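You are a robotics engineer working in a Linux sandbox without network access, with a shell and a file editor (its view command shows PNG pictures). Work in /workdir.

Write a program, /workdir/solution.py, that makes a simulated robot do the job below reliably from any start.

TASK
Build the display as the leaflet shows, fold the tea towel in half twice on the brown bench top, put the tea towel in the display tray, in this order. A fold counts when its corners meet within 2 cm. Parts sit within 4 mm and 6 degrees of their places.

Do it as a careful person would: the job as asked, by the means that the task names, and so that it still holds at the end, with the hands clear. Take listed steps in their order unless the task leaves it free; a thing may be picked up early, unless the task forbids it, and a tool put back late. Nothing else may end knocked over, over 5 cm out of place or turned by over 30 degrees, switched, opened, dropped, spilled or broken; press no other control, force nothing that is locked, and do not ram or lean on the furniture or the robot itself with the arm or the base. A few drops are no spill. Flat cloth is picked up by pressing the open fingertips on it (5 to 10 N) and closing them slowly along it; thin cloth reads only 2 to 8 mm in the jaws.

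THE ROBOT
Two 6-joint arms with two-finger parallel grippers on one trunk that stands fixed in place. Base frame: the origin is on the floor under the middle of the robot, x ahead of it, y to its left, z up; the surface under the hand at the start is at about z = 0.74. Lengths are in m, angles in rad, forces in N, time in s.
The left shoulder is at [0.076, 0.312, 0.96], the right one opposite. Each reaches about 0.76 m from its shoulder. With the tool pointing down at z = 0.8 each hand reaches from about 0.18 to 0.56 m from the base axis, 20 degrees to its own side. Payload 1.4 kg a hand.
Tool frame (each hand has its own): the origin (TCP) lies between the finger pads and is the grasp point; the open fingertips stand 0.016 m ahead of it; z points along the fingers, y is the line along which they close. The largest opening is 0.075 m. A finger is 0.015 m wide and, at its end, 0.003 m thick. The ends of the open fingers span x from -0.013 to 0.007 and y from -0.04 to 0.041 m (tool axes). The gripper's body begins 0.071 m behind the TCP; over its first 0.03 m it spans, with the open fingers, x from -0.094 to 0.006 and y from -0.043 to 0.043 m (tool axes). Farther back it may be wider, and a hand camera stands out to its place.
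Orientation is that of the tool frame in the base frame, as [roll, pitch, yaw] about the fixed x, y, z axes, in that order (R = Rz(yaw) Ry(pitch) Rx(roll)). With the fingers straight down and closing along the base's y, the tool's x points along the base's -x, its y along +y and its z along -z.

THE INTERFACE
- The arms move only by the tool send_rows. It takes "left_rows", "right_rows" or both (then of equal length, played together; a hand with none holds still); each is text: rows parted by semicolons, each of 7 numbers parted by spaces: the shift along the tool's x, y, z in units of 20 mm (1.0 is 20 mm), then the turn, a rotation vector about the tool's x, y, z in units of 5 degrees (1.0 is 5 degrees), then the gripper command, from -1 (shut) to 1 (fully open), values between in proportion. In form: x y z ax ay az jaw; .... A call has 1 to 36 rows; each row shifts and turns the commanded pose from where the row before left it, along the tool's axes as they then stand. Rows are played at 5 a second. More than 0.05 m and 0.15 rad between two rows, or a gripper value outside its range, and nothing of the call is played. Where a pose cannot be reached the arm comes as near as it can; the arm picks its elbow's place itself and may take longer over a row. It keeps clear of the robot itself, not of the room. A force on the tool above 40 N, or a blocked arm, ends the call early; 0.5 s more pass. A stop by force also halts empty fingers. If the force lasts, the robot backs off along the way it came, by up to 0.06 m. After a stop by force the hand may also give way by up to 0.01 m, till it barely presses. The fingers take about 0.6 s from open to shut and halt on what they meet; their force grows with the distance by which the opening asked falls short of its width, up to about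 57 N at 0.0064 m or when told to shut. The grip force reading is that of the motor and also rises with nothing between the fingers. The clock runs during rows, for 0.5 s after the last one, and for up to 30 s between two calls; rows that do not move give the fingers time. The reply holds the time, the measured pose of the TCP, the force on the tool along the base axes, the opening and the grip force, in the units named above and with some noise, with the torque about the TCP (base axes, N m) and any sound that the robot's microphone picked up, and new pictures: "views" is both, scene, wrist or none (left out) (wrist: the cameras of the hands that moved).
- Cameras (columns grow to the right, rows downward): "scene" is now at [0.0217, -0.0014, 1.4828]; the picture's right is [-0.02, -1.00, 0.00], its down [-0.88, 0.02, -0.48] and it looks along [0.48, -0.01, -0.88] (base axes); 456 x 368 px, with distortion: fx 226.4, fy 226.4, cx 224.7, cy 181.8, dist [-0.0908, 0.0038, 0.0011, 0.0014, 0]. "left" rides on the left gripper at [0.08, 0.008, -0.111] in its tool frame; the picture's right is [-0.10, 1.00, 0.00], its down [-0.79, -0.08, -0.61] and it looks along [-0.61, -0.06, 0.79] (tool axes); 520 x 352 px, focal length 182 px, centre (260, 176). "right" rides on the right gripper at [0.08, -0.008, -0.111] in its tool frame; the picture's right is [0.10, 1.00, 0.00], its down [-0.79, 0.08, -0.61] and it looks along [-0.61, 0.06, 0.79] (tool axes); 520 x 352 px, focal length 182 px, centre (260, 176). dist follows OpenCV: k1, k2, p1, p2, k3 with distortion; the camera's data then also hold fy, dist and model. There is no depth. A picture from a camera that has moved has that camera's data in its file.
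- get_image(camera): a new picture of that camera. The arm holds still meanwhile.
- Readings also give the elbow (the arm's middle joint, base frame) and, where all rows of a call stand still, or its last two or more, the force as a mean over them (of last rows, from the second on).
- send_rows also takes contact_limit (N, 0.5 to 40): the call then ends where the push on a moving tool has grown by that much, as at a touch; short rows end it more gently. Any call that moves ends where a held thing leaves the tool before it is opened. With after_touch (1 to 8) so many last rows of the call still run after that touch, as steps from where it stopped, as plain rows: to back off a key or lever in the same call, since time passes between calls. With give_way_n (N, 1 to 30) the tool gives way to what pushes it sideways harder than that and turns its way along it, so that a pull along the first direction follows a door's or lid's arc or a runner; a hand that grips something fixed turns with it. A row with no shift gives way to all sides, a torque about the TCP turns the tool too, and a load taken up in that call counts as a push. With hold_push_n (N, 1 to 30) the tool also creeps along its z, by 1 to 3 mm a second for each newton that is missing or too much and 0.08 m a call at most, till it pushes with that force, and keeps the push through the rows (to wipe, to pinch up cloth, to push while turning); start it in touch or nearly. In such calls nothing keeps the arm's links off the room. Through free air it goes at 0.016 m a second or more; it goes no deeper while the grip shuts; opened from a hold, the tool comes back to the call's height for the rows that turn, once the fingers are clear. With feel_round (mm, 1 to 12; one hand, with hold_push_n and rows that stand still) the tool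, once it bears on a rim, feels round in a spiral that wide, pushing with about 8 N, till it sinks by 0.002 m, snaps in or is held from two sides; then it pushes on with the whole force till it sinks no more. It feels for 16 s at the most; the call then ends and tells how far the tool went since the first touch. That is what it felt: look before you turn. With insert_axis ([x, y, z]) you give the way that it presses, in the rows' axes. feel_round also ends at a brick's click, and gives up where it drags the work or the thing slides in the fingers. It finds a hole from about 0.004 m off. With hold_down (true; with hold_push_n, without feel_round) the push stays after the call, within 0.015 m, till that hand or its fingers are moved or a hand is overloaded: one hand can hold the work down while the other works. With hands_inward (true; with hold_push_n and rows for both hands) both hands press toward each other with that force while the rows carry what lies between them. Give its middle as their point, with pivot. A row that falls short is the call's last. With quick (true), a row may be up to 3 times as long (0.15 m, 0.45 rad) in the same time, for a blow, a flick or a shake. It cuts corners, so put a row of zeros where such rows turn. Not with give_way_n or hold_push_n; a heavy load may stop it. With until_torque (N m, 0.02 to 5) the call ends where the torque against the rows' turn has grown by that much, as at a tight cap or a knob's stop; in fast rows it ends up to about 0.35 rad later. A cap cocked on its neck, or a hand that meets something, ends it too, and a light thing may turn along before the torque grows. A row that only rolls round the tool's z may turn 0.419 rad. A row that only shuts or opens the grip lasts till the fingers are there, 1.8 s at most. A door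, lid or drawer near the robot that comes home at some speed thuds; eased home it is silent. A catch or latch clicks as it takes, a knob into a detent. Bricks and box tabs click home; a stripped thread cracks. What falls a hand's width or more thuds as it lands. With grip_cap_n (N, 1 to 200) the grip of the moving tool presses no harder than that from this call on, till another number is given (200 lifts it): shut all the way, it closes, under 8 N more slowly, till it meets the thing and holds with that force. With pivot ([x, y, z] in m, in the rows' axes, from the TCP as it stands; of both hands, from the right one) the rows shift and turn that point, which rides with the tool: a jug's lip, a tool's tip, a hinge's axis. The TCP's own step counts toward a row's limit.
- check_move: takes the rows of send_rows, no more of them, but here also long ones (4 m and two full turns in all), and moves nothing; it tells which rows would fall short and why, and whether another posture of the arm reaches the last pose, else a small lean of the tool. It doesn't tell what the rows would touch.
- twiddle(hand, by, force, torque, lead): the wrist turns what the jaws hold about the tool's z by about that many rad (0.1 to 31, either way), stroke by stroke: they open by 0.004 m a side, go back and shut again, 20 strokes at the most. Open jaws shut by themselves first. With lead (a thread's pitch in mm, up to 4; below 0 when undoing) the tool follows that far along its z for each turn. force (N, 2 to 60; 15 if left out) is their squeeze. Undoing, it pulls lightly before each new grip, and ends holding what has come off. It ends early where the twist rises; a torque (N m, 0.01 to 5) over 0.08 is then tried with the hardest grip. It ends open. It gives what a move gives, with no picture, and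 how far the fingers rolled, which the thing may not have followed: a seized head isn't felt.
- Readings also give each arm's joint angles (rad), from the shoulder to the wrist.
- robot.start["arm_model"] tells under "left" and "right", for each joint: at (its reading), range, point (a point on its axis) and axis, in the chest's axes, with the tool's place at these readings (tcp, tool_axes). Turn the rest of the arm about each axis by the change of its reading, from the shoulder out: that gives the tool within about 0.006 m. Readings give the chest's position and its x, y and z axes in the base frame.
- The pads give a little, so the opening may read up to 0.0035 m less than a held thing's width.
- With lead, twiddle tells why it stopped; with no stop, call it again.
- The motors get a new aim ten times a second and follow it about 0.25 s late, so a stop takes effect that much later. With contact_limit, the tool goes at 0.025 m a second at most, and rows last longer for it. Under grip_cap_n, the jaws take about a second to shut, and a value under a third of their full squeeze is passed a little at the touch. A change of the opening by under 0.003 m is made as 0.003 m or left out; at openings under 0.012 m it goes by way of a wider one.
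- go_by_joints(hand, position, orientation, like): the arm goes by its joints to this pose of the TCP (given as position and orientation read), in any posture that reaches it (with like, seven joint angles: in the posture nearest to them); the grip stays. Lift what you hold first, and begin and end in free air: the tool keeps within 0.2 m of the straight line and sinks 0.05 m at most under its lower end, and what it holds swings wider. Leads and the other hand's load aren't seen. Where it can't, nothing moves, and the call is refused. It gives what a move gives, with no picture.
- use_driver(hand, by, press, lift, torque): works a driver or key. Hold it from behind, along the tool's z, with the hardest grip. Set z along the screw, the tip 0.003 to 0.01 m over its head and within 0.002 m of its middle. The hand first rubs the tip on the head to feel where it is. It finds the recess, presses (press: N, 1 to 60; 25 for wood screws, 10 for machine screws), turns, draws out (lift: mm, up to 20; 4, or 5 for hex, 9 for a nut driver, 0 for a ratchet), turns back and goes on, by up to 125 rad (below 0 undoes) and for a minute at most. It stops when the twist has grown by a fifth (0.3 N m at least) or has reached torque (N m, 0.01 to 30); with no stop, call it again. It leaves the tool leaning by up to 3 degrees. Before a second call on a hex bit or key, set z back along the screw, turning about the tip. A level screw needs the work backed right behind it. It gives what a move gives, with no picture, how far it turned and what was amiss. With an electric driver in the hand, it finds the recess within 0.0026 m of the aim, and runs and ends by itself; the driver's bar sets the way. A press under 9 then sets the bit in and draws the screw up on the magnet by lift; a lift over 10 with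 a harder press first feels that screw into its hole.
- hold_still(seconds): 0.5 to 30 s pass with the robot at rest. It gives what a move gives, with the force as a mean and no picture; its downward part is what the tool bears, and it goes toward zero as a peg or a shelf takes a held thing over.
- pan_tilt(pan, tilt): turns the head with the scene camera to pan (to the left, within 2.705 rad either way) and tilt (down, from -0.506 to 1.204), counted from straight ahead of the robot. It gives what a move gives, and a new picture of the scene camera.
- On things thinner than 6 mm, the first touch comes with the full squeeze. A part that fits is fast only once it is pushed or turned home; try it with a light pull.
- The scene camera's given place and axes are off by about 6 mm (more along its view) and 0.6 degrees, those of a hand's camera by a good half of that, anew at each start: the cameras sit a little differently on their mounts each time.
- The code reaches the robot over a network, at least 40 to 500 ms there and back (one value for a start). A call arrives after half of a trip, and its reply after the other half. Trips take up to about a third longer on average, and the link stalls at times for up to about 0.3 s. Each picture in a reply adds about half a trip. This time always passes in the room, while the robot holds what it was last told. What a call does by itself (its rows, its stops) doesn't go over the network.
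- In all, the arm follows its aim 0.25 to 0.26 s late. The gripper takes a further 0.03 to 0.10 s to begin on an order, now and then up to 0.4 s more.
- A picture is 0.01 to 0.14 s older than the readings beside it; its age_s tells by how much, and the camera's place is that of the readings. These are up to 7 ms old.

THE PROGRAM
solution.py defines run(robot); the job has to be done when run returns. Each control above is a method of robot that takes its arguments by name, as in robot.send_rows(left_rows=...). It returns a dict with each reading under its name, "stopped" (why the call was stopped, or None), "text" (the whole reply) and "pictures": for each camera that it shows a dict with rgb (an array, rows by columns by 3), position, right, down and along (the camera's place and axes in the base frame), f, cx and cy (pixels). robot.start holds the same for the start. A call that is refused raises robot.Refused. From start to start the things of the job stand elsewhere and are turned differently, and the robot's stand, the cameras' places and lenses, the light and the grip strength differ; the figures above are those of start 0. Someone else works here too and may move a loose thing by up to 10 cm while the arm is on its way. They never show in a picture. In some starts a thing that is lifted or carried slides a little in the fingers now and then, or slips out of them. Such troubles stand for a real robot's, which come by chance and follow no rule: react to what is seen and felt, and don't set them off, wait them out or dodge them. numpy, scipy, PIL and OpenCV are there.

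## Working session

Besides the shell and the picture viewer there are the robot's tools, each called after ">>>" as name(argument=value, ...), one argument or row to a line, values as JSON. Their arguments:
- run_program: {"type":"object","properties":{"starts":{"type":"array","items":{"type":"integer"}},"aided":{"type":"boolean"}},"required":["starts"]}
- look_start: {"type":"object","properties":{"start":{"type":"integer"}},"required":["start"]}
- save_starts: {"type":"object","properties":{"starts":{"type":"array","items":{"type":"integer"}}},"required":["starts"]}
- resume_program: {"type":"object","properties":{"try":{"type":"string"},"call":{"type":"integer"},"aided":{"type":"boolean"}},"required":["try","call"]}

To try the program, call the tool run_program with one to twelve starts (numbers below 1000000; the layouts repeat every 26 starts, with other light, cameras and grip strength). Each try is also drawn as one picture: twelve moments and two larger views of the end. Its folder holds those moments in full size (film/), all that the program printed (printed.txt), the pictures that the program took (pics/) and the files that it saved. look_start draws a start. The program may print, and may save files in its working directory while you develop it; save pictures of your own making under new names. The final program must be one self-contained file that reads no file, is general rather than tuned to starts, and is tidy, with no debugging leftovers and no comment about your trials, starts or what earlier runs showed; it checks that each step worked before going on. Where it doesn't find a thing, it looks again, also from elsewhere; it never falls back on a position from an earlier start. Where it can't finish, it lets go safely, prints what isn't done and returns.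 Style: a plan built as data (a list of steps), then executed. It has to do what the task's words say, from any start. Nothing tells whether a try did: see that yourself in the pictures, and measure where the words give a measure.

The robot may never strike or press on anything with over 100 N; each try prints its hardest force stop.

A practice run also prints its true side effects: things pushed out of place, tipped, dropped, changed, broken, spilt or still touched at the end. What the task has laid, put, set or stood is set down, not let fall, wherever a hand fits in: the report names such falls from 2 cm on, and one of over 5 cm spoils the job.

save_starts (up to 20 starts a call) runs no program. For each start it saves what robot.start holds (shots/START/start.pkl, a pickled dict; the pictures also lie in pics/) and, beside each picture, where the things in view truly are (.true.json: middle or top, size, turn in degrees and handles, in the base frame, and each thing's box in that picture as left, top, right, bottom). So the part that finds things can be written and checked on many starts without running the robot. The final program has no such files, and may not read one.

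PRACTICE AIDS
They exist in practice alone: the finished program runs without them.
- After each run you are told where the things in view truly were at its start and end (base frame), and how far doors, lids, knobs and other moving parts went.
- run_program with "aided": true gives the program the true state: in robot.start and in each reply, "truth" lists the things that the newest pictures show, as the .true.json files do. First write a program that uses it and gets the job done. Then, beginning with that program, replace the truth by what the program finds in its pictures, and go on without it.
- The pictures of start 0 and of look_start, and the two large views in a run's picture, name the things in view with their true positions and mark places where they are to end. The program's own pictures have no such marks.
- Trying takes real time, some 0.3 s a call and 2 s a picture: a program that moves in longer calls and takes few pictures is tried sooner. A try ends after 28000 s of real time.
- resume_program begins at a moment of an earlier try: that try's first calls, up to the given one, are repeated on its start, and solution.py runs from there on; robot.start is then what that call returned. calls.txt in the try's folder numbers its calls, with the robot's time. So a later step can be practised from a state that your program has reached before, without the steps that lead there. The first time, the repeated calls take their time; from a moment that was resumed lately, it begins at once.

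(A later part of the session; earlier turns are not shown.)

View /workdir/v/a.png

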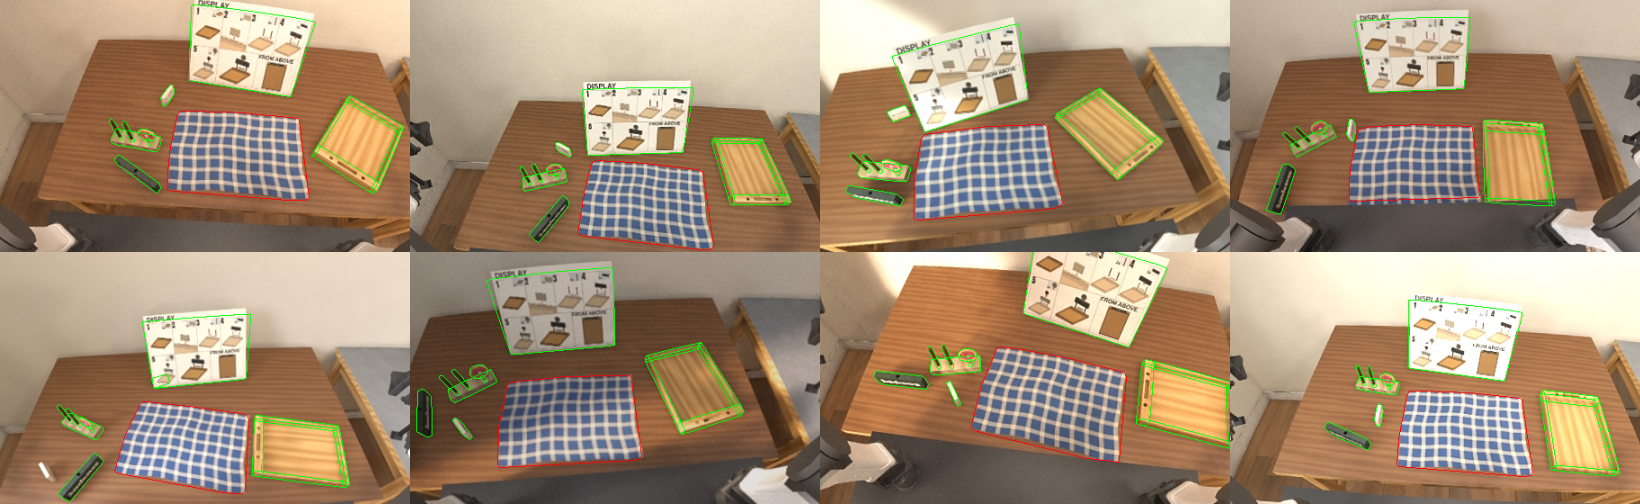

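```bash
cd /workdir && ls && ls src && wc src/*.py && cat src/a_kin.py src/c_solid.py
```

```text
cal1.pkl
cal2.pkl
exp
fit1.pkl
fit2.pkl
kin0.py
lib.py
mont.py
old
pics
plot.py
runs
shots
show.py
sl.py
solution.py
src
start0
t1.py
t10.py
t11.py
t12.py
t13.py
t14.py
t15.py
t16.py
t2.py
t3.py
t4.py
t5.py
t6.py
t7.py
t8.py
t9.py
v
a_kin.py
c_solid.py
d_view.py
e_belief.py
f_shapes.py
g_match.py
h_rig.py
i_world.py
j_moves.py
k_survey.py
  143   644  3992 src/a_kin.py
   96   637  4521 src/c_solid.py
  110   669  5227 src/d_view.py
  125   588  4688 src/e_belief.py
   86   651  4735 src/f_shapes.py
   99   700  5035 src/g_match.py
  199  1044  8977 src/h_rig.py
  172   987  8789 src/i_world.py
  105   626  5088 src/j_moves.py
   79   392  3656 src/k_survey.py
 1214  6938 54708 total
import time

import cv2
import numpy as np
from scipy import ndimage
from scipy.spatial import ConvexHull
from scipy.spatial.transform import Rotation

UP = np.array([0.0, 0.0, 1.0])
SIDE = {"left": -1.0, "right": 1.0}
Q_LOW = np.array([-2.583, -1.535, 0.035, -1.535, 0.035, -2.059])
Q_HIGH = np.array([3.019, 2.059, 3.054, 1.535, 3.106, 2.059])
TOOL_AT_ZERO = np.array([[0.0, 0, 1], [0, 1, 0], [-1, 0, 0]])
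WRIST_TO_TCP = np.array([0.044, 0.0, 0.1663])
UPPER, FORE, FORE_BEND, WRIST = 0.264, 0.25224, 0.24017, 0.074


def unit(v):
    v = np.asarray(v, float)
    return v / np.linalg.norm(v)


def rot(v):
    return cv2.Rodrigues(np.asarray(v, float))[0]


def rotvec(R):
    return Rotation.from_matrix(R).as_rotvec()


def rx(a):
    c, s = np.cos(a), np.sin(a)
    return np.array([[1, 0, 0], [0, c, -s], [0, s, c]])


def ry(a):
    c, s = np.cos(a), np.sin(a)
    return np.array([[c, 0, s], [0, 1, 0], [-s, 0, c]])


def rz(a):
    c, s = np.cos(a), np.sin(a)
    return np.array([[c, -s, 0], [s, c, 0], [0, 0, 1]])


def pose(p=(0, 0, 0), R=None):
    T = np.eye(4)
    T[:3, 3] = p
    if R is not None:
        T[:3, :3] = R
    return T


def inv(T):
    return pose(-T[:3, :3].T @ T[:3, 3], T[:3, :3].T)


def apply(T, pts):
    return np.asarray(pts, float) @ T[:3, :3].T + T[:3, 3]


def shifted(T, d):
    return pose(T[:3, 3] + d, T[:3, :3])


def wrap(a):
    return (a + np.pi) % (2 * np.pi) - np.pi


def tool_axes(heading, tilt=0.0):
    """Fingers down, the camera looking along `heading`; `tilt` swings the fingers that way."""
    return rz(heading) @ ry(np.pi / 2 - tilt) @ TOOL_AT_ZERO


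def arm_base(side):
    return np.array([0.06, -0.3 * SIDE[side], 0.96])


def links(side, q):
    """Shoulder, elbow, wrist joint, wrist centre and the tool's pose for six joint angles."""
    s = SIDE[side]
    A = rz(s * q[0])
    shoulder = arm_base(side) + A[:, 0] * 0.02
    elbow = shoulder + A @ np.array([np.sin(q[1]), 0, np.cos(q[1])]) * UPPER
    a = q[1] + q[2] - FORE_BEND
    joint = elbow + A @ np.array([np.sin(a), 0, np.cos(a)]) * FORE
    B = A @ ry(q[1] + q[2] + q[3] - np.pi / 2)
    centre = joint + B[:, 0] * WRIST
    R = B @ rz(-s * (q[4] - np.pi / 2)) @ rx(s * q[5]) @ TOOL_AT_ZERO
    return shoulder, elbow, joint, centre, pose(centre + R @ WRIST_TO_TCP, R)


def fk(side, q):
    return links(side, q)[4]


def ik(side, T):
    """Elbow-up joint angles for a tool pose, or None where the arm is too short."""
    s = SIDE[side]
    R = T[:3, :3]
    w = T[:3, 3] - R @ WRIST_TO_TCP - arm_base(side)
    azimuth = np.arctan2(w[1], w[0])
    M = rz(-azimuth) @ R @ TOOL_AT_ZERO.T
    pitch = np.arctan2(-M[2, 0], M[0, 0])
    yaw = np.arcsin(np.clip(M[1, 0], -1, 1))
    roll = np.arctan2(-M[1, 2], M[1, 1])
    r = np.hypot(w[0], w[1]) - 0.02 - WRIST * np.cos(pitch)
    z = w[2] + WRIST * np.sin(pitch)
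    c = (r * r + z * z - UPPER ** 2 - FORE ** 2) / (2 * UPPER * FORE)
    if abs(c) > 1:
        return None
    bend = np.arccos(c)
    q1 = np.arctan2(r, z) - np.arctan2(FORE * np.sin(bend), UPPER + FORE * np.cos(bend))
    q2 = bend + FORE_BEND
    return np.array([s * azimuth, q1, q2, pitch + np.pi / 2 - q1 - q2, np.pi / 2 - s * yaw, s * roll])


def margin(side, T):
    """How far (rad) the arm stays from its joint limits and from full stretch at this pose."""
    q = ik(side, T)
    if q is None:
        return -1.0
    return min((q - Q_LOW).min(), (Q_HIGH - q).min(), 0.5 * (q[2] - FORE_BEND - 0.15))


def blend(A, B, t):
    R = rot(rotvec(B[:3, :3] @ A[:3, :3].T) * t) @ A[:3, :3]
    return pose(A[:3, 3] + (B[:3, 3] - A[:3, 3]) * t, R)


def gap(A, B):
    """Distance and angle between two poses."""
    return np.linalg.norm(A[:3, 3] - B[:3, 3]), np.linalg.norm(rotvec(A[:3, :3].T @ B[:3, :3]))


def line(A, B, stride=0.025, turn=0.1):
    d, a = gap(A, B)
    n = max(1, int(np.ceil(max(d / stride, a / turn))))
    return [blend(A, B, (k + 1) / n) for k in range(n)]


def heading_of(v):
    return np.arctan2(v[1], v[0])


class Solid:
    """A convex body, given by its corners."""

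    def __init__(self, corners):
        self.corners = np.asarray(corners, float)
        hull = ConvexHull(self.corners)
        self.planes = np.unique(hull.equations.round(6) + 0.0, axis=0)
        self.edges = [self.corners[np.delete(face, k)] for i, face in enumerate(hull.simplices)
                      for k, j in enumerate(hull.neighbors[i])
                      if j > i and hull.equations[i, :3] @ hull.equations[j, :3] < 0.999]
        self.skin = np.vstack([np.linspace(a, b, 2 + min(30, int(np.linalg.norm(b - a) / 0.008))) for a, b in self.edges])
        self.middle = (self.corners.min(0) + self.corners.max(0)) / 2
        self.radius = np.linalg.norm(self.corners - self.middle, axis=1).max()

    def distance(self, P):
        return (P @ self.planes[:, :3].T + self.planes[:, 3]).max(-1)

    def hides(self, eye, P, grow):
        """Which points lie in or behind this body, grown a little, as seen from the eye."""
        start = self.planes[:, :3] @ eye + self.planes[:, 3] - grow
        slope = (P - eye) @ self.planes[:, :3].T
        cut = -start / np.where(np.abs(slope) < 1e-12, 1e-12, slope)
        enter = np.where(slope < 0, cut, 0).max(1)
        leave = np.where(slope >= 0, cut, 1).min(1)
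        return np.maximum(enter, 0) < np.minimum(leave, 1)


def slabs(*layers):
    """The hull of rectangles, each given as (x0, x1, y0, y1, z)."""
    return Solid([[x, y, z] for x0, x1, y0, y1, z in layers for x in (x0, x1) for y in (y0, y1)])


def box(x, y, z0, z1):
    return slabs((-x / 2, x / 2, -y / 2, y / 2, z0), (-x / 2, x / 2, -y / 2, y / 2, z1))


def frame_along(a, b):
    """A pose at a whose z axis points to b."""
    z = unit(np.subtract(b, a))
    x = unit(np.cross([0, 1, 0] if abs(z[1]) < 0.9 else [1, 0, 0], z))
    return pose(a, np.column_stack([x, np.cross(z, x), z]))


def rod(a, b, radius, sides=8):
    angles = (np.arange(sides) + 0.5) * 2 * np.pi / sides
    ring = radius * np.c_[np.cos(angles), np.sin(angles), 0 * angles]
    return Solid(apply(frame_along(a, b), np.r_[ring, ring + UP * np.linalg.norm(np.subtract(b, a))]))


def placed(solids, T):
    return [(solid, T) for solid in solids]


def clearance(first, second, enough=0.03):
    """The least distance between two lists of placed solids, counted up to `enough`."""
    if not first or not second:
        return enough
    A, B = ([(apply(T, s.middle), s.radius) for s, T in group] for group in (first, second))
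    apart = np.linalg.norm(np.array([c for c, _ in A])[:, None] - np.array([c for c, _ in B]), axis=2)
    apart -= np.array([r for _, r in A])[:, None] + np.array([r for _, r in B])
    least = enough
    for i, j in zip(*np.nonzero(apart < enough)):
        (a, Ta), (b, Tb) = first[i], second[j]
        D = inv(Tb) @ Ta
        if b.distance(apply(D, a.middle)) - a.radius < least:
            least = min(least, b.distance(apply(D, a.skin)).min(), a.distance(apply(inv(D), b.skin)).min())
    return least


FINGER = [slabs((-0.005, 0.005, 0, 0.003, 0.016), (-0.052, 0.005, 0, 0.014, -0.034), (-0.052, 0.005, 0, 0.022, -0.066)),
          slabs((-0.052, -0.040, 0, 0.014, -0.034), (-0.094, -0.040, 0, 0.024, -0.052), (-0.094, 0.005, 0, 0.024, -0.069))]
FINGERS = {1: FINGER, -1: [Solid(s.corners * [1, -1, 1]) for s in FINGER]}
PALM = [slabs((-0.092, 0.002, -0.042, 0.042, -0.061), (-0.088, -0.004, -0.042, 0.042, -0.088)),
        slabs((-0.095, -0.060, -0.016, 0.016, -0.090), (-0.095, -0.060, -0.016, 0.016, -0.112)),
        rod([-0.044, 0, -0.088], [-0.044, 0, -0.200], 0.032, 10)]
LENS = {side: [rod([0.075, -0.008 * s, -0.105], [0.093, -0.008 * s, -0.128], 0.017, 6),
               rod([-0.02, 0, -0.125], [0.085, -0.008 * s, -0.118], 0.005, 4)] for side, s in SIDE.items()}
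UPPER_ARM = rod([0, 0, -0.03], [0, 0, UPPER + 0.03], 0.05, 6)
FOREARM = rod([0, 0, -0.03], [0, 0, FORE + 0.03], 0.045, 6)
WRIST_MOTOR = slabs((-WRIST - 0.03, 0.032, -0.036, 0.036, 0.028), (-0.035, 0.032, -0.032, 0.032, 0.098))


def fingers(T, width):
    return [(s, T @ pose([0, sign * width / 2, 0])) for sign in FINGERS for s in FINGERS[sign]]


def hand_solids(side, T, width):
    return fingers(T, width) + placed(PALM + LENS[side], T)


def link_solids(side, q):
    shoulder, elbow, joint, centre, _ = links(side, q)
    wrist = pose(centre, rz(SIDE[side] * q[0]) @ ry(q[1] + q[2] + q[3] - np.pi / 2))
    return [(WRIST_MOTOR, wrist), (FOREARM, frame_along(elbow, joint)), (UPPER_ARM, frame_along(shoulder, elbow))]
```

```bash
cd /workdir && cat src/d_view.py src/e_belief.py src/f_shapes.py
```

```text
# Colours against the bench's own, as means and widths of blueness, pinkness and log brightness.
COLOURS = {
    "bench": ((0.02, 0.0, 0.03), (0.09, 0.04, 0.22)),
    "pine": ((-0.04, -0.17, 0.42), (0.10, 0.06, 0.22)),
    "khaki": ((0.27, -0.10, 0.35), (0.08, 0.04, 0.25)),
    "cream": ((0.50, -0.03, 0.65), (0.11, 0.05, 0.28)),
    "green": ((0.60, -0.16, -0.28), (0.12, 0.06, 0.35)),
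    "dark wood": ((-0.13, 0.0, -0.67), (0.13, 0.07, 0.2)),
    "pink": ((0.05, 0.85, -0.15), (0.2, 0.3, 0.35)),
    "blue": ((0.95, 0.10, 0.35), (0.22, 0.08, 0.3)),
    "grey": ((0.52, 0.02, -0.6), (0.12, 0.05, 0.35)),
}


def sample(image, uv):
    """Bilinear samples of an image at an array of pixels."""
    flat = np.asarray(uv, np.float32).reshape(-1, 2)
    grid = np.r_[flat, np.zeros((512 - len(flat) % 512, 2), np.float32)].reshape(-1, 512, 2)
    out = cv2.remap(image, grid, None, cv2.INTER_LINEAR, borderMode=cv2.BORDER_REPLICATE)
    return out.reshape((-1,) + image.shape[2:])[:len(flat)].reshape(uv.shape[:-1] + image.shape[2:])


def stated_pose(picture):
    axes = np.array([picture["right"], picture["down"], picture["along"]], float).T
    return pose(picture["position"], Rotation.from_matrix(axes).as_matrix())


class View:
    """A picture with the lens that took it and the frame of its camera."""

    def __init__(self, picture, camera):
        self.rgb = np.asarray(picture["rgb"], np.float32)
        self.height, self.width = self.rgb.shape[:2]
        self.camera = camera
        self.f = np.array([picture["f"], picture.get("fy", picture["f"])], float)
        self.centre = np.array([picture["cx"], picture["cy"]], float) - 0.5
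        self.dist = np.asarray(picture.get("dist", np.zeros(5)), float)
        self.slopes, self.tints, self.shades = {}, {}, None

    @property
    def T(self):
        return self.camera.T

    def pixels(self, P):
        """Pixels of points given in the camera's frame."""
        xy = np.where(P[..., 2:] > 0.01, P[..., :2] / np.maximum(P[..., 2:], 0.01), 9.0)
        if self.dist.any():
            k1, k2, p1, p2, k3 = self.dist
            x, y = xy[..., 0], xy[..., 1]
            r2 = np.minimum(x * x + y * y, 3.0)
            k = 1 + r2 * (k1 + r2 * (k2 + r2 * k3))
            xy = np.stack([x * k + 2 * p1 * x * y + p2 * (r2 + 2 * x * x),
                           y * k + p1 * (r2 + 2 * y * y) + 2 * p2 * x * y], -1)
        return xy * self.f + self.centre

    def project(self, P):
        return self.pixels(apply(inv(self.T), P))

    def on_level(self, uv, z):
        """Where the rays through these pixels meet a level plane."""
        K = np.array([[self.f[0], 0, self.centre[0]], [0, self.f[1], self.centre[1]], [0, 0, 1]])
        xy = cv2.undistortPoints(np.asarray(uv, float).reshape(-1, 1, 2), K, self.dist).reshape(-1, 2)
        T = self.T
        d = np.c_[xy, np.ones(len(xy))] @ T[:3, :3].T
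        return T[:3, 3] + d * ((z - T[2, 3]) / np.minimum(d[:, 2], -1e-3))[:, None]

    def shows(self, uv, border=3):
        return ((uv > border) & (uv < np.array([self.width, self.height]) - 1 - border)).all(-1)

    def across(self, P, tangents):
        """Pixels of edge points in the camera's frame, and the edges' normals in the picture."""
        uv = self.pixels(P)
        t = self.pixels(P + tangents * 1e-3) - uv
        t /= np.linalg.norm(t, axis=-1, keepdims=True) + 1e-9
        return uv, np.stack([-t[..., 1], t[..., 0]], -1)

    def contrast(self, uv, normals, blur):
        """How fast the colour changes along and across the normals, per pixel."""
        if blur not in self.slopes:
            smooth = cv2.GaussianBlur(self.rgb, (0, 0), blur)
            self.slopes[blur] = [cv2.Sobel(smooth, cv2.CV_32F, dx, 1 - dx, ksize=1) / 2 for dx in (1, 0)]
        gx, gy = (sample(g, uv) for g in self.slopes[blur])
        nx, ny = normals[..., :1], normals[..., 1:]
        return np.linalg.norm(gx * nx + gy * ny, axis=-1), np.linalg.norm(gx * ny - gy * nx, axis=-1)

    def tones(self):
        """Blueness, pinkness and log brightness of each pixel against the bench's."""
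        if self.shades is None:
            r, g, b = np.moveaxis(np.log(cv2.GaussianBlur(self.rgb, (0, 0), 0.7) + 4), -1, 0)
            tones = np.dstack([b - r, r + b - 2 * g, g])
            uv = self.project(lattice((0.2, 0.9), (-0.7, 0.7), (BENCH_Z, BENCH_Z), (70, 140, 1)))
            seen = sample(tones, uv[self.shows(uv)])
            wood = np.array([-0.73, -0.01, 4.55], np.float32)
            for width in (0.09, 0.06):
                brown = (np.abs(seen - wood) < (0.22, width, 0.7)).all(1)
                if brown.sum() > 40:
                    wood = np.median(seen[brown], 0)
            self.shades = tones - wood
        return self.shades

    def tint(self, colour):
        """For each pixel, how likely it has this colour rather than another."""
        if not self.tints:
            odds = {name: (1 + (((self.tones() - np.float32(mean)) / np.float32(width)) ** 2).sum(-1) / 8) ** -5.5
                    for name, (mean, width) in COLOURS.items()}
            total = sum(odds.values()) + 0.004
            self.tints = {name: value / total for name, value in odds.items()}
        return self.tints[colour]


def step(d):
    """The pose of a small shift and turn."""
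    return pose(d[:3], rot(d[3:]))


def twist_map(T):
    """Turns a small shift and turn in a frame's own axes into a twist in the base frame."""
    R = T[:3, :3]
    return np.block([[R, np.cross(T[:3, 3], R.T).T], [np.zeros((3, 3)), R]])


def spread(mm, degrees):
    """A covariance from standard deviations along and about the three axes."""
    return np.diag(np.r_[np.ones(3) * mm / 1000, np.ones(3) * np.radians(degrees)] ** 2)


class Frame:
    """A pose that hangs on a parent frame and is known up to six small errors."""

    def __init__(self, belief, parent, local, doubt):
        self.belief, self.parent, self.local = belief, parent, local
        self.slot = belief.enrol(self)
        belief.forget(self, doubt)

    @property
    def T(self):
        return self.parent.T @ self.local if self.parent else self.local

    def twist(self):
        J = self.parent.twist() if self.parent else np.zeros((6, len(self.belief.cov)))
        J[:, self.slot] += twist_map(self.T)
        return J

    def nudge(self, d):
        self.local = self.local @ step(d)

    def reset(self, parent, T, doubt):
        self.parent, self.local = parent, inv(parent.T) @ T if parent else T
        self.belief.forget(self, doubt)


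class Joints(Frame):
    """The tool's frame as the joints give it; its six errors are their offsets."""

    def __init__(self, belief, side, q):
        self.side, self.q = side, q
        base = Frame(belief, None, pose(), spread(15, 0.05))
        super().__init__(belief, base, np.zeros(6), np.diag(np.radians([0.25, 1, 1.7, 3, 1.2, 2.5]) ** 2))
        belief.assume(np.linalg.solve(twist_map(self.T), self.twist())[:3], 0.003)

    @property
    def T(self):
        return self.parent.T @ fk(self.side, self.q + self.local)

    def twist(self):
        J, back = self.parent.twist(), inv(self.T)
        for k in range(6):
            D = self.parent.T @ fk(self.side, self.q + self.local + np.eye(6)[k] * 1e-6) @ back
            J[:, self.slot.start + k] = np.r_[D[:3, 3], D[2, 1], D[0, 2], D[1, 0]] / 1e-6
        return J

    def nudge(self, d):
        self.local = self.local + d


def edge_errors(view, C, points, uv, normals):
    """How far model points miss their measured edges, and how that changes with the model's pose."""
    P = apply(C, points)
    here = view.pixels(P)
    slide = np.stack([((view.pixels(P + C[:3, k] * 1e-5) - here) * normals).sum(1) / 1e-5 for k in range(3)], 1)
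    return ((uv - here) * normals).sum(1), np.c_[slide, np.cross(points, slide)]


class Belief:
    """One Gaussian over the errors of all frames: arms, cameras and things."""

    def __init__(self):
        self.frames, self.cov = [], np.zeros((0, 0))

    def enrol(self, frame):
        self.frames.append(frame)
        self.cov = np.pad(self.cov, (0, 6))
        return slice(len(self.cov) - 6, len(self.cov))

    def forget(self, frame, doubt, keep=0.0):
        """Keeps only a share of what is known about a frame's own error, and adds doubt."""
        self.cov[frame.slot] *= keep
        self.cov[:, frame.slot] *= keep
        self.cov[frame.slot, frame.slot] += doubt

    def assume(self, A, sigma):
        """Takes it that the errors, weighed by the rows of A, cancel to within sigma."""
        PA = self.cov @ A.T
        self.cov = self.cov - PA @ np.linalg.solve(A @ PA + np.eye(len(A)) * sigma ** 2, PA.T)

    def lever(self, frame, other):
        """How the errors move a frame against another one, in its own axes."""
        return np.linalg.solve(twist_map(frame.T), frame.twist() - other.twist())

    def between(self, frame, other):
        A = self.lever(frame, other)
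        return A @ self.cov @ A.T

    def fuse(self, view, frame, match, limit=np.inf):
        """Takes measured edges in, unless they surprise by more than the limit."""
        before = [f.local for f in self.frames]
        prior, x = np.linalg.inv(self.cov), np.zeros(len(self.cov))
        for _ in range(4):
            r, G = edge_errors(view, inv(view.T) @ frame.T, match.points, match.uv, match.normals)
            A, W = self.lever(frame, view.camera), match.weights[:, None]
            H = prior + A.T @ (G.T @ (G * W)) @ A
            dx = np.linalg.solve(H, A.T @ ((G * W).T @ r) - prior @ x)
            x += dx
            for f in self.frames:
                f.nudge(dx[f.slot])
        self.surprise = x @ prior @ x
        if not self.surprise < limit:
            for f, local in zip(self.frames, before):
                f.local = local
            return False
        cov = np.linalg.inv(H)
        self.cov = (cov + cov.T) / 2
        return True


def stroke(a, b, radius=0.0, spacing=0.005):
    """Edge points along a line, as rows of place, tangent and the radius of a rod around it."""
    length = np.linalg.norm(np.subtract(b, a))
    count = max(2, round((length - 0.004) / spacing))
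    t = np.linspace(0.002 / length, 1 - 0.002 / length, 2 * count + 1)[1::2, None]
    return np.c_[a + np.subtract(b, a) * t, np.tile([*unit(np.subtract(b, a)), radius], (count, 1))]


def circle(T, size, radius=0.0, count=16):
    a = np.arange(count) * 2 * np.pi / count
    out = np.c_[np.cos(a), np.sin(a), 0 * a]
    return np.c_[apply(T, out * size), np.cross(UP, out) @ T[:3, :3].T, np.full(count, radius)]


def loop(x, y0, y1, z, spacing=0.005):
    corners = [(-x, y0, z), (x, y0, z), (x, y1, z), (-x, y1, z)]
    return np.vstack([stroke(corners[k - 1], corners[k], 0, spacing) for k in range(4)])


def creases(solid, spacing=0.005):
    return np.vstack([stroke(a, b, 0, spacing) for a, b in solid.edges])


def dowel_edges(z0, z1):
    return np.vstack([stroke((0, 0, z0), (0, 0, z1), s * DOWEL, 0.004) for s in (-1, 1)])


def lattice(x, y, z, counts):
    axes = [np.linspace(low, high, n) for (low, high), n in zip((x, y, z), counts)]
    return np.stack(np.meshgrid(*axes), -1).reshape(-1, 3)


class Shape:
    """A kind of thing in its own frame (origin under its middle): bodies, edges, colour and ways to rest."""

    def __init__(self, solids, edges, colour, core, rests=()):
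        self.solids, self.edges, self.colour, self.core = solids, np.vstack(edges), colour, core
        self.corners = np.vstack([s.corners for s in solids])
        self.middle = (self.corners.min(0) + self.corners.max(0)) / 2
        self.rests = [pose([0, 0, -(self.corners @ R[2]).min()], R) for R in (np.eye(3), *rests)]

    def outline(self, eye):
        """The edge points that the shape itself does not hide from an eye, and their tangents."""
        P, tangents = self.edges[:, :3], self.edges[:, 3:6]
        aside = np.cross(tangents, P - eye)
        P = P + aside * self.edges[:, 6:] / (np.linalg.norm(aside, axis=1, keepdims=True) + 1e-9)
        seen = ~np.any([s.hides(eye, P, -0.0009) for s in self.solids], 0)
        return P[seen], tangents[seen]


BENCH_Z = 0.74
DOWEL = 0.006
RAIL_Y, RAIL_Z, HOLE_X = 0.150, 0.028, 0.060
RING = pose([0, 0, 0.057], rx(np.pi / 2))
FLAT = (rx(np.pi / 2), rx(-np.pi / 2))
LABEL_BODY, SIGN_BODY, BLOCK_BODY = box(0.07, 0.012, 0, 0.046), box(0.17, 0.02, 0, 0.05), box(0.17, 0.05, 0, 0.022)

LABEL = Shape([LABEL_BODY], [creases(LABEL_BODY, 0.004)], "cream",
              lattice((-0.03, 0.03), (-0.003, 0.003), (0.004, 0.042), (5, 2, 3)), FLAT)
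SIGN = Shape([SIGN_BODY], [creases(SIGN_BODY), circle(pose([0, 0, 0.05]), 0.0064)], "green",
             lattice((-0.08, 0.08), (-0.006, 0.006), (0.004, 0.046), (8, 2, 2)), FLAT)
BLOCK = Shape([BLOCK_BODY], [creases(BLOCK_BODY)], "khaki",
              lattice((-0.08, 0.08), (-0.02, 0.02), (0.004, 0.018), (8, 2, 2)))
POST = Shape([rod((0, 0, 0), (0, 0, 0.11), DOWEL, 12)],
             [dowel_edges(0, 0.11)] + [circle(pose([0, 0, z]), 0.0053, 0, 12) for z in (0, 0.11)], "dark wood",
             lattice((0, 0), (0, 0), (0.005, 0.105), (1, 1, 14)), FLAT[:1])
HOOP = Shape([rod((0, -0.004, 0.057), (0, 0.004, 0.057), 0.03, 16), rod((0, 0, 0), (0, 0, 0.028), DOWEL, 12)],
             [circle(RING, 0.027, s * 0.004, 36) for s in (-1, 1)] + [dowel_edges(0, 0.028), circle(pose(), 0.0053, 0, 12)],
             "pink", circle(RING, 0.015, 0, 12)[:, :3], FLAT)
TRAY = Shape([box(0.235, 0.324, 0, 0.005)] + [
    slabs((x0, x1, y0, y1, 0), (x0, x1, y0, y1, RAIL_Z)) for x0, x1, y0, y1 in (
        (-0.1175, 0.1175, 0.132, 0.162), (-0.1175, 0.1175, -0.162, -0.156),
        (-0.1175, -0.1115, -0.162, 0.162), (0.1115, 0.1175, -0.162, 0.162))],
    [loop(0.1175, -0.162, 0.162, z, 0.012) for z in (0, RAIL_Z)] + [loop(0.1115, -0.156, 0.132, RAIL_Z, 0.012)]
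    + [loop(0.036, RAIL_Y - 0.0066, RAIL_Y + 0.0066, RAIL_Z, 0.004)]
    + [circle(pose([s * HOLE_X, RAIL_Y, RAIL_Z]), 0.0063) for s in (-1, 1)], "pine",
    lattice((-0.1, 0.1), (-0.145, 0.125), (0.015, 0.015), (5, 6, 1)))
LEAFLET = Shape([slabs((-0.21, 0.21, -0.097, 0.097, 0), (-0.21, 0.21, -0.004, 0.004, 0.265))],
                [loop(0.21, -0.097, 0.097, 0, 0.01)]
                + [stroke((x, y, 0), (x, y / 2, 0.135), 0, 0.01) for x in (-0.21, 0.21) for y in (-0.097, 0.097)],
                "cream", lattice((-0.2, 0.2), (-0.08, 0.08), (0.03, 0.03), (10, 3, 1)))
BENCH = [(slabs((0.1, 1.1, -1.0, 1.0, BENCH_Z - 0.1), (0.1, 1.1, -1.0, 1.0, BENCH_Z)), pose())]
BEAM = [(slabs((-0.12, 0.158, -0.42, 0.42, 0.815), (-0.12, 0.158, -0.42, 0.42, 0.892)), pose()),
        (rod((-0.03, 0, 0.89), (-0.03, 0, 1.45), 0.05), pose())]
```

```bash
cd /workdir && cat src/g_match.py src/h_rig.py
```

```text
def hidden(eye, P, screens):
    """Which points lie behind any of the screens: placed solids, each with a margin."""
    out = np.zeros(len(P), bool)
    if len(P):
        middle = P.mean(0)
        ray, size = middle - eye, np.linalg.norm(P - middle, axis=1).max()
        for solid, T, grow in screens:
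            c = apply(T, solid.middle) - eye
            if np.linalg.norm(c - ray * np.clip(c @ ray / (ray @ ray), 0, 1)) < solid.radius + size + grow:
                back = inv(T)
                out |= solid.hides(apply(back, eye), apply(back, P), grow)
    return out


def in_sight(view, shape, T, screens):
    """The edge points and tangents of a placed shape that the picture should show."""
    eye = view.T[:3, 3]
    P, tangents = shape.outline(apply(inv(T), eye))
    world = apply(T, P)
    keep = view.shows(view.project(world)) & ~hidden(eye, world, screens)
    return P[keep], tangents[keep]


def rate(view, shape, T, steps, screens, blur):
    """How well edges and colour fit the picture after each of these small steps from T."""
    P, tangents = in_sight(view, shape, T, screens)
    if len(P) < 8:
        return np.zeros(len(steps))
    every = 1 + len(P) // 90
    P, tangents = P[::every], tangents[::every]
    core = shape.core[~hidden(view.T[:3, 3], apply(T, shape.core), screens)]
    C = inv(view.T) @ T
    R = C[:3, :3] @ Rotation.from_rotvec(steps[:, 3:]).as_matrix()
    t = apply(C, steps[:, :3])[:, None]
    uv, normals = view.across(P @ R.transpose(0, 2, 1) + t, tangents @ R.transpose(0, 2, 1))
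    along, aside = view.contrast(uv, normals, blur)
    score = (np.tanh(np.maximum(along - aside, 0) * (blur + 0.6) / 25) * view.shows(uv)).mean(1)
    if len(core):
        uv = view.pixels(core @ R.transpose(0, 2, 1) + t)
        score += 0.7 * (sample(view.tint(shape.colour), uv) * view.shows(uv)).mean(1)
    return score


def anneal(view, shape, T, doubt, screens):
    """Searches round T, as far as the doubt goes, for the pose that fits the picture best."""
    rng = np.random.default_rng(0)
    mean, cov, weigh = np.zeros(6), doubt, np.linalg.inv(doubt)
    for blur, count in ((2.0, 900), (2.0, 400), (1.2, 400), (1.2, 300), (0.7, 300)):
        steps = rng.standard_normal((count, 6)) @ np.linalg.cholesky(cov).T
        steps[0] = 0
        score = rate(view, shape, T @ step(mean), steps, screens, blur)
        score -= 0.004 * np.einsum("ni,ij,nj->n", steps + mean, weigh, steps + mean)
        best = steps[np.argsort(-score)[:25]]
        mean, cov = mean + best[:3].mean(0), 0.8 * np.cov(best.T) + 0.1 * cov
    return T @ step(mean)


class Match:
    """A shape's edges as found in a picture, starting from a pose near the true one."""

    def __init__(self, view, shape, T, doubt, screens):
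        self.T, self.quality, self.count, self.score, self.good = T, 0.0, 0, 0.0, False
        prior, x = np.linalg.inv(doubt), np.zeros(6)
        for reach in (4, 3, 2, 1.5):
            self.points, tangents = in_sight(view, shape, self.T, screens)
            if len(self.points) < 8:
                self.count = 0
                return
            C = inv(view.T) @ self.T
            uv, self.normals = view.across(apply(C, self.points), tangents @ C[:3, :3].T)
            self.uv, trust = self.nearest_edges(view, uv, self.normals, reach)
            self.count = len(uv)
            worth = min(1.0, 60 / self.count) / 0.6 ** 2
            for _ in range(3):
                r, G = edge_errors(view, inv(view.T) @ self.T, self.points, self.uv, self.normals)
                self.weights = worth * trust / (1 + (r / (0.3 * reach)) ** 2)
                W = self.weights[:, None]
                dx = np.linalg.solve(prior + G.T @ (G * W), (G * W).T @ r - prior @ x)
                self.T, x = self.T @ step(dx), x + dx
        self.quality = np.mean((np.abs(r) < 0.8) * np.minimum(1, 2 * trust))
        self.score = rate(view, shape, self.T, np.zeros((1, 6)), screens, 0.7)[0]
        self.good = self.count >= 15 and self.quality > 0.45 and self.score > 0.6

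    @staticmethod
    def nearest_edges(view, uv, normals, reach):
        """The likeliest edge along each normal, and how far it can be trusted."""
        offsets = np.arange(-reach - 0.5, reach + 0.6, 0.5)
        line = uv[:, None] + normals[:, None] * offsets[:, None]
        beside = np.c_[normals[:, 1], -normals[:, 0]][:, None] * 0.8
        along, aside = np.mean([view.contrast(line + k * beside, normals[:, None], 0.6) for k in (-1, 0, 1)], 0)
        inner = along[:, 1:-1]
        peaks = (inner >= along[:, :-2]) & (inner > along[:, 2:]) & (inner > 1.3 * aside[:, 1:-1])
        merit = peaks * np.sqrt(inner) * np.exp(-0.5 * (offsets[1:-1] / reach) ** 2)
        rows, k = np.arange(len(uv)), merit.argmax(1) + 1
        a, b, c = along[rows, k - 1], along[rows, k], along[rows, k + 1]
        shift = offsets[k] + 0.5 * np.clip(0.5 * (a - c) / np.minimum(a - 2 * b + c, -1e-6), -1, 1)
        return uv + normals * shift[:, None], (merit.max(1) > 0) * np.clip((b - 3) / 15, 0, 1)


OPENING = 0.075
DEAD_BAND = np.radians([[-0.53, -1.45, -0.9, -0.9, -0.7, -0.7], [0.5, 1.2, 0.6, 0.7, 0.6, 0.65]])
BACKLASH = np.radians([0.16, 0, 0, 0, 0, 0])
SLACK = spread(1.5, 0.35)


class Trouble(Exception):
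    """A step did not work out."""


def jaw_for(width):
    return float(np.clip(2 * width / OPENING - 1, -1, 1))


def motor_pose(reply, side):
    return pose(reply[side + "_position"], Rotation.from_euler("xyz", reply[side + "_orientation"]).as_matrix())


def joint_readings(reply, side):
    """The six joint angles, taken from the tool's pose where that gives them more finely."""
    q = np.delete(np.array(reply[side + "_joint angles"], float), 2)
    finer = ik(side, motor_pose(reply, side))
    return finer if finer is not None and np.abs(finer - q).max() < 0.004 else q


class Arm:
    """One arm: what its motors report, the aim that it was last given, and its calibrated frames."""

    def __init__(self, side, belief, start):
        self.side, self.belief = side, belief
        self.joints = Joints(belief, side, joint_readings(start, side))
        self.hand = Frame(belief, self.joints, pose(), SLACK)
        mount = inv(motor_pose(start, side)) @ stated_pose(start["pictures"][side])
        self.camera = Frame(belief, self.hand, mount, spread(3.0, 0.4))
        self.aim, self.aim_known, self.jaw = self.q, True, 1.0
        self.band, self.way, self.turned = DEAD_BAND.copy(), np.zeros(6), self.q
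        self.read(start)

    @property
    def q(self):
        return self.joints.q

    @property
    def tool(self):
        return self.hand.T

    def read(self, reply):
        """Takes new readings; the farther the arm has gone, the less is known of its slack."""
        motors = joint_readings(reply, self.side)
        q = self.turned = np.clip(self.turned, motors - BACKLASH, motors + BACKLASH)
        gone = np.linalg.norm(q - self.q)
        if gone > 0.003:
            keep = np.exp(-gone / 0.7)
            self.hand.local = blend(pose(), self.hand.local, keep)
            self.belief.forget(self.hand, SLACK * (1.02 - keep ** 2), keep)
        self.joints.q = q
        self.width = reply[self.side + "_gripper_width"]
        self.force = np.array(reply[self.side + "_contact_force"])

    def solve(self, T):
        """The motor readings at which the tool truly stands at T, or None."""
        q = ik(self.side, inv(self.joints.parent.T) @ T @ inv(self.hand.local))
        return None if q is None else q - self.joints.local

    def need(self, T):
        q = self.solve(T)
        if q is None:
            raise Trouble(f"the {self.side} arm cannot reach {T[:3, 3].round(3)}")
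        return q

    def ease(self, T):
        """How far (rad) the arm stays from its limits and from full stretch with the tool at T."""
        q = self.solve(T)
        if q is None:
            return -1.0
        return min((q - Q_LOW).min(), (Q_HIGH - q).min(), 0.5 * (q[2] - FORE_BEND - 0.15))

    def tool_at(self, q):
        return self.joints.parent.T @ fk(self.side, q + self.joints.local) @ self.hand.local

    def solids(self, q, width):
        """The hand's and the links' solids at these joint angles; the upper arm comes last."""
        base = self.joints.parent.T
        return (hand_solids(self.side, self.tool_at(q), width)
                + [(s, base @ T) for s, T in link_solids(self.side, q + self.joints.local)])

    def aims_for(self, qs):
        """Aims that lead each joint by its friction band, so that the arm itself follows qs."""
        aims, here, self.way = [], self.q, np.zeros(6)
        idle = np.radians(0.12)
        lead = np.clip(self.aim - self.q, self.band[0] + idle, self.band[1] - idle)
        for q in qs:
            going = np.abs(q - here) > np.radians(0.07)
            way = np.where(going, np.sign(q - here), self.way)
            self.way, self.turned = way, np.where(way != self.way, here, self.turned)
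            here = np.where(going, q, here)
            aims.append(here + np.where(self.way == 0, lead, np.where(self.way > 0, self.band[1], self.band[0])))
        return aims

    def learn(self):
        """After a move through free air, the lead of each joint that was to move shows its band's edge."""
        for edge, way in enumerate((-1, 1)):
            change = np.where(self.way == way, self.aim - self.q - self.band[edge], 0)
            self.band[edge] += change
            self.band[1 - edge] += 0.4 * change
        self.band = np.clip(self.band, DEAD_BAND - np.radians(0.9), DEAD_BAND + np.radians(0.9))


class Rig:
    """Both arms and the calls that move them."""

    def __init__(self, robot, belief):
        self.robot = robot
        self.arm = {side: Arm(side, belief, robot.start) for side in SIDE}
        self.stopped, self.text = None, ""

    def take(self, reply):
        for arm in self.arm.values():
            arm.read(reply)
        self.stopped, self.text = reply["stopped"], reply["text"]
        return reply

    def rows_for(self, aims, jaws):
        """Joint aims and jaw commands, cut into steps that the robot accepts."""
        count = max(len(a) for a in aims.values())
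        tracks, rows = {}, {side: [] for side in aims}
        for side, a in aims.items():
            arm = self.arm[side]
            j = list(jaws.get(side, [arm.jaw]))
            tracks[side] = [np.r_[arm.aim, arm.jaw]] + [np.r_[a[min(k, len(a) - 1)], j[min(k, len(j) - 1)]]
                                                        for k in range(count)]
        for k in range(count):
            gaps = [gap(fk(side, t[k]), fk(side, t[k + 1])) for side, t in tracks.items()]
            parts = 1 + int(max(max(d / 0.042, a / 0.13) for d, a in gaps))
            for side, t in tracks.items():
                rows[side] += list(np.linspace(t[k], t[k + 1], parts + 1)[1:])
        return rows

    def play(self, aims, jaws=None, **options):
        """Sends joint aims, one list per arm. Returns whether all of them were played."""
        rows = self.rows_for(aims, jaws or {})
        for first in range(0, len(rows[next(iter(rows))]), 36):
            text = {}
            for side in rows:
                poses = [fk(side, self.arm[side].aim)] + [fk(side, row) for row in rows[side][first:first + 36]]
                lines = []
                for A, B, row in zip(poses, poses[1:], rows[side][first:]):
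                    D = inv(A) @ B
                    numbers = [*(D[:3, 3] / 0.02), *(rotvec(D[:3, :3]) / np.radians(5)), np.clip(row[6], -1, 1)]
                    lines.append(" ".join(f"{v:.5f}" for v in numbers))
                text[side + "_rows"] = "; ".join(lines)
            self.take(self.robot.send_rows(**text, **options))
            for side in rows:
                arm, last = self.arm[side], rows[side][first:first + 36][-1]
                arm.aim, arm.jaw = last[:6], last[6]
                if self.stopped or "hold_push_n" in options:
                    arm.aim, arm.aim_known = arm.q, False
            if self.stopped:
                return False
        return True

    def resync(self, side):
        """Gives the arm its own place as its aim, after a call that left the aim unknown."""
        arm = self.arm[side]
        q, M = arm.q, fk(side, arm.q)
        angles = Rotation.from_matrix(M[:3, :3]).as_euler("xyz")
        self.take(self.robot.go_by_joints(hand=side, position=M[:3, 3].tolist(), orientation=angles.tolist(),
                                          like=np.insert(q, 2, 0.0).tolist()))
        arm.aim, arm.aim_known, arm.band = q, True, DEAD_BAND.copy()

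    def track(self, paths, jaws=None, free=True, **options):
        """Moves the arms through lists of joint angles; `free` says that they touch nothing."""
        aims = {side: self.arm[side].aims_for(qs) for side, qs in paths.items()}
        done = self.play({side: a + a[-1:] for side, a in aims.items()}, jaws, **options)
        if done and free:
            for side in paths:
                self.arm[side].learn()
        return done

    def follow(self, paths, **options):
        """Moves the tools through lists of poses."""
        return self.track({side: [self.arm[side].need(T) for T in poses] for side, poses in paths.items()}, **options)

    def move(self, side, T, stride=0.02, turn=0.1, **options):
        return self.follow({side: line(self.arm[side].tool, T, stride, turn)}, **options)

    def settle(self, goals, within=0.001, tries=4):
        """Corrects small misses of the tools in free air."""
        for _ in range(tries):
            off = {side: [T] for side, T in goals.items() if np.dot(gap(self.arm[side].tool, T), (1, 0.06)) > within}
            if not off:
                return
            self.follow(off)

    def set_jaws(self, widths, rows=1, rest=3, **options):
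        jaws = {s: np.linspace(self.arm[s].jaw, jaw_for(w), rows + 1)[1:] for s, w in widths.items()}
        return self.play({s: [self.arm[s].aim] * (rows + rest) for s in widths}, jaws, **options)
```

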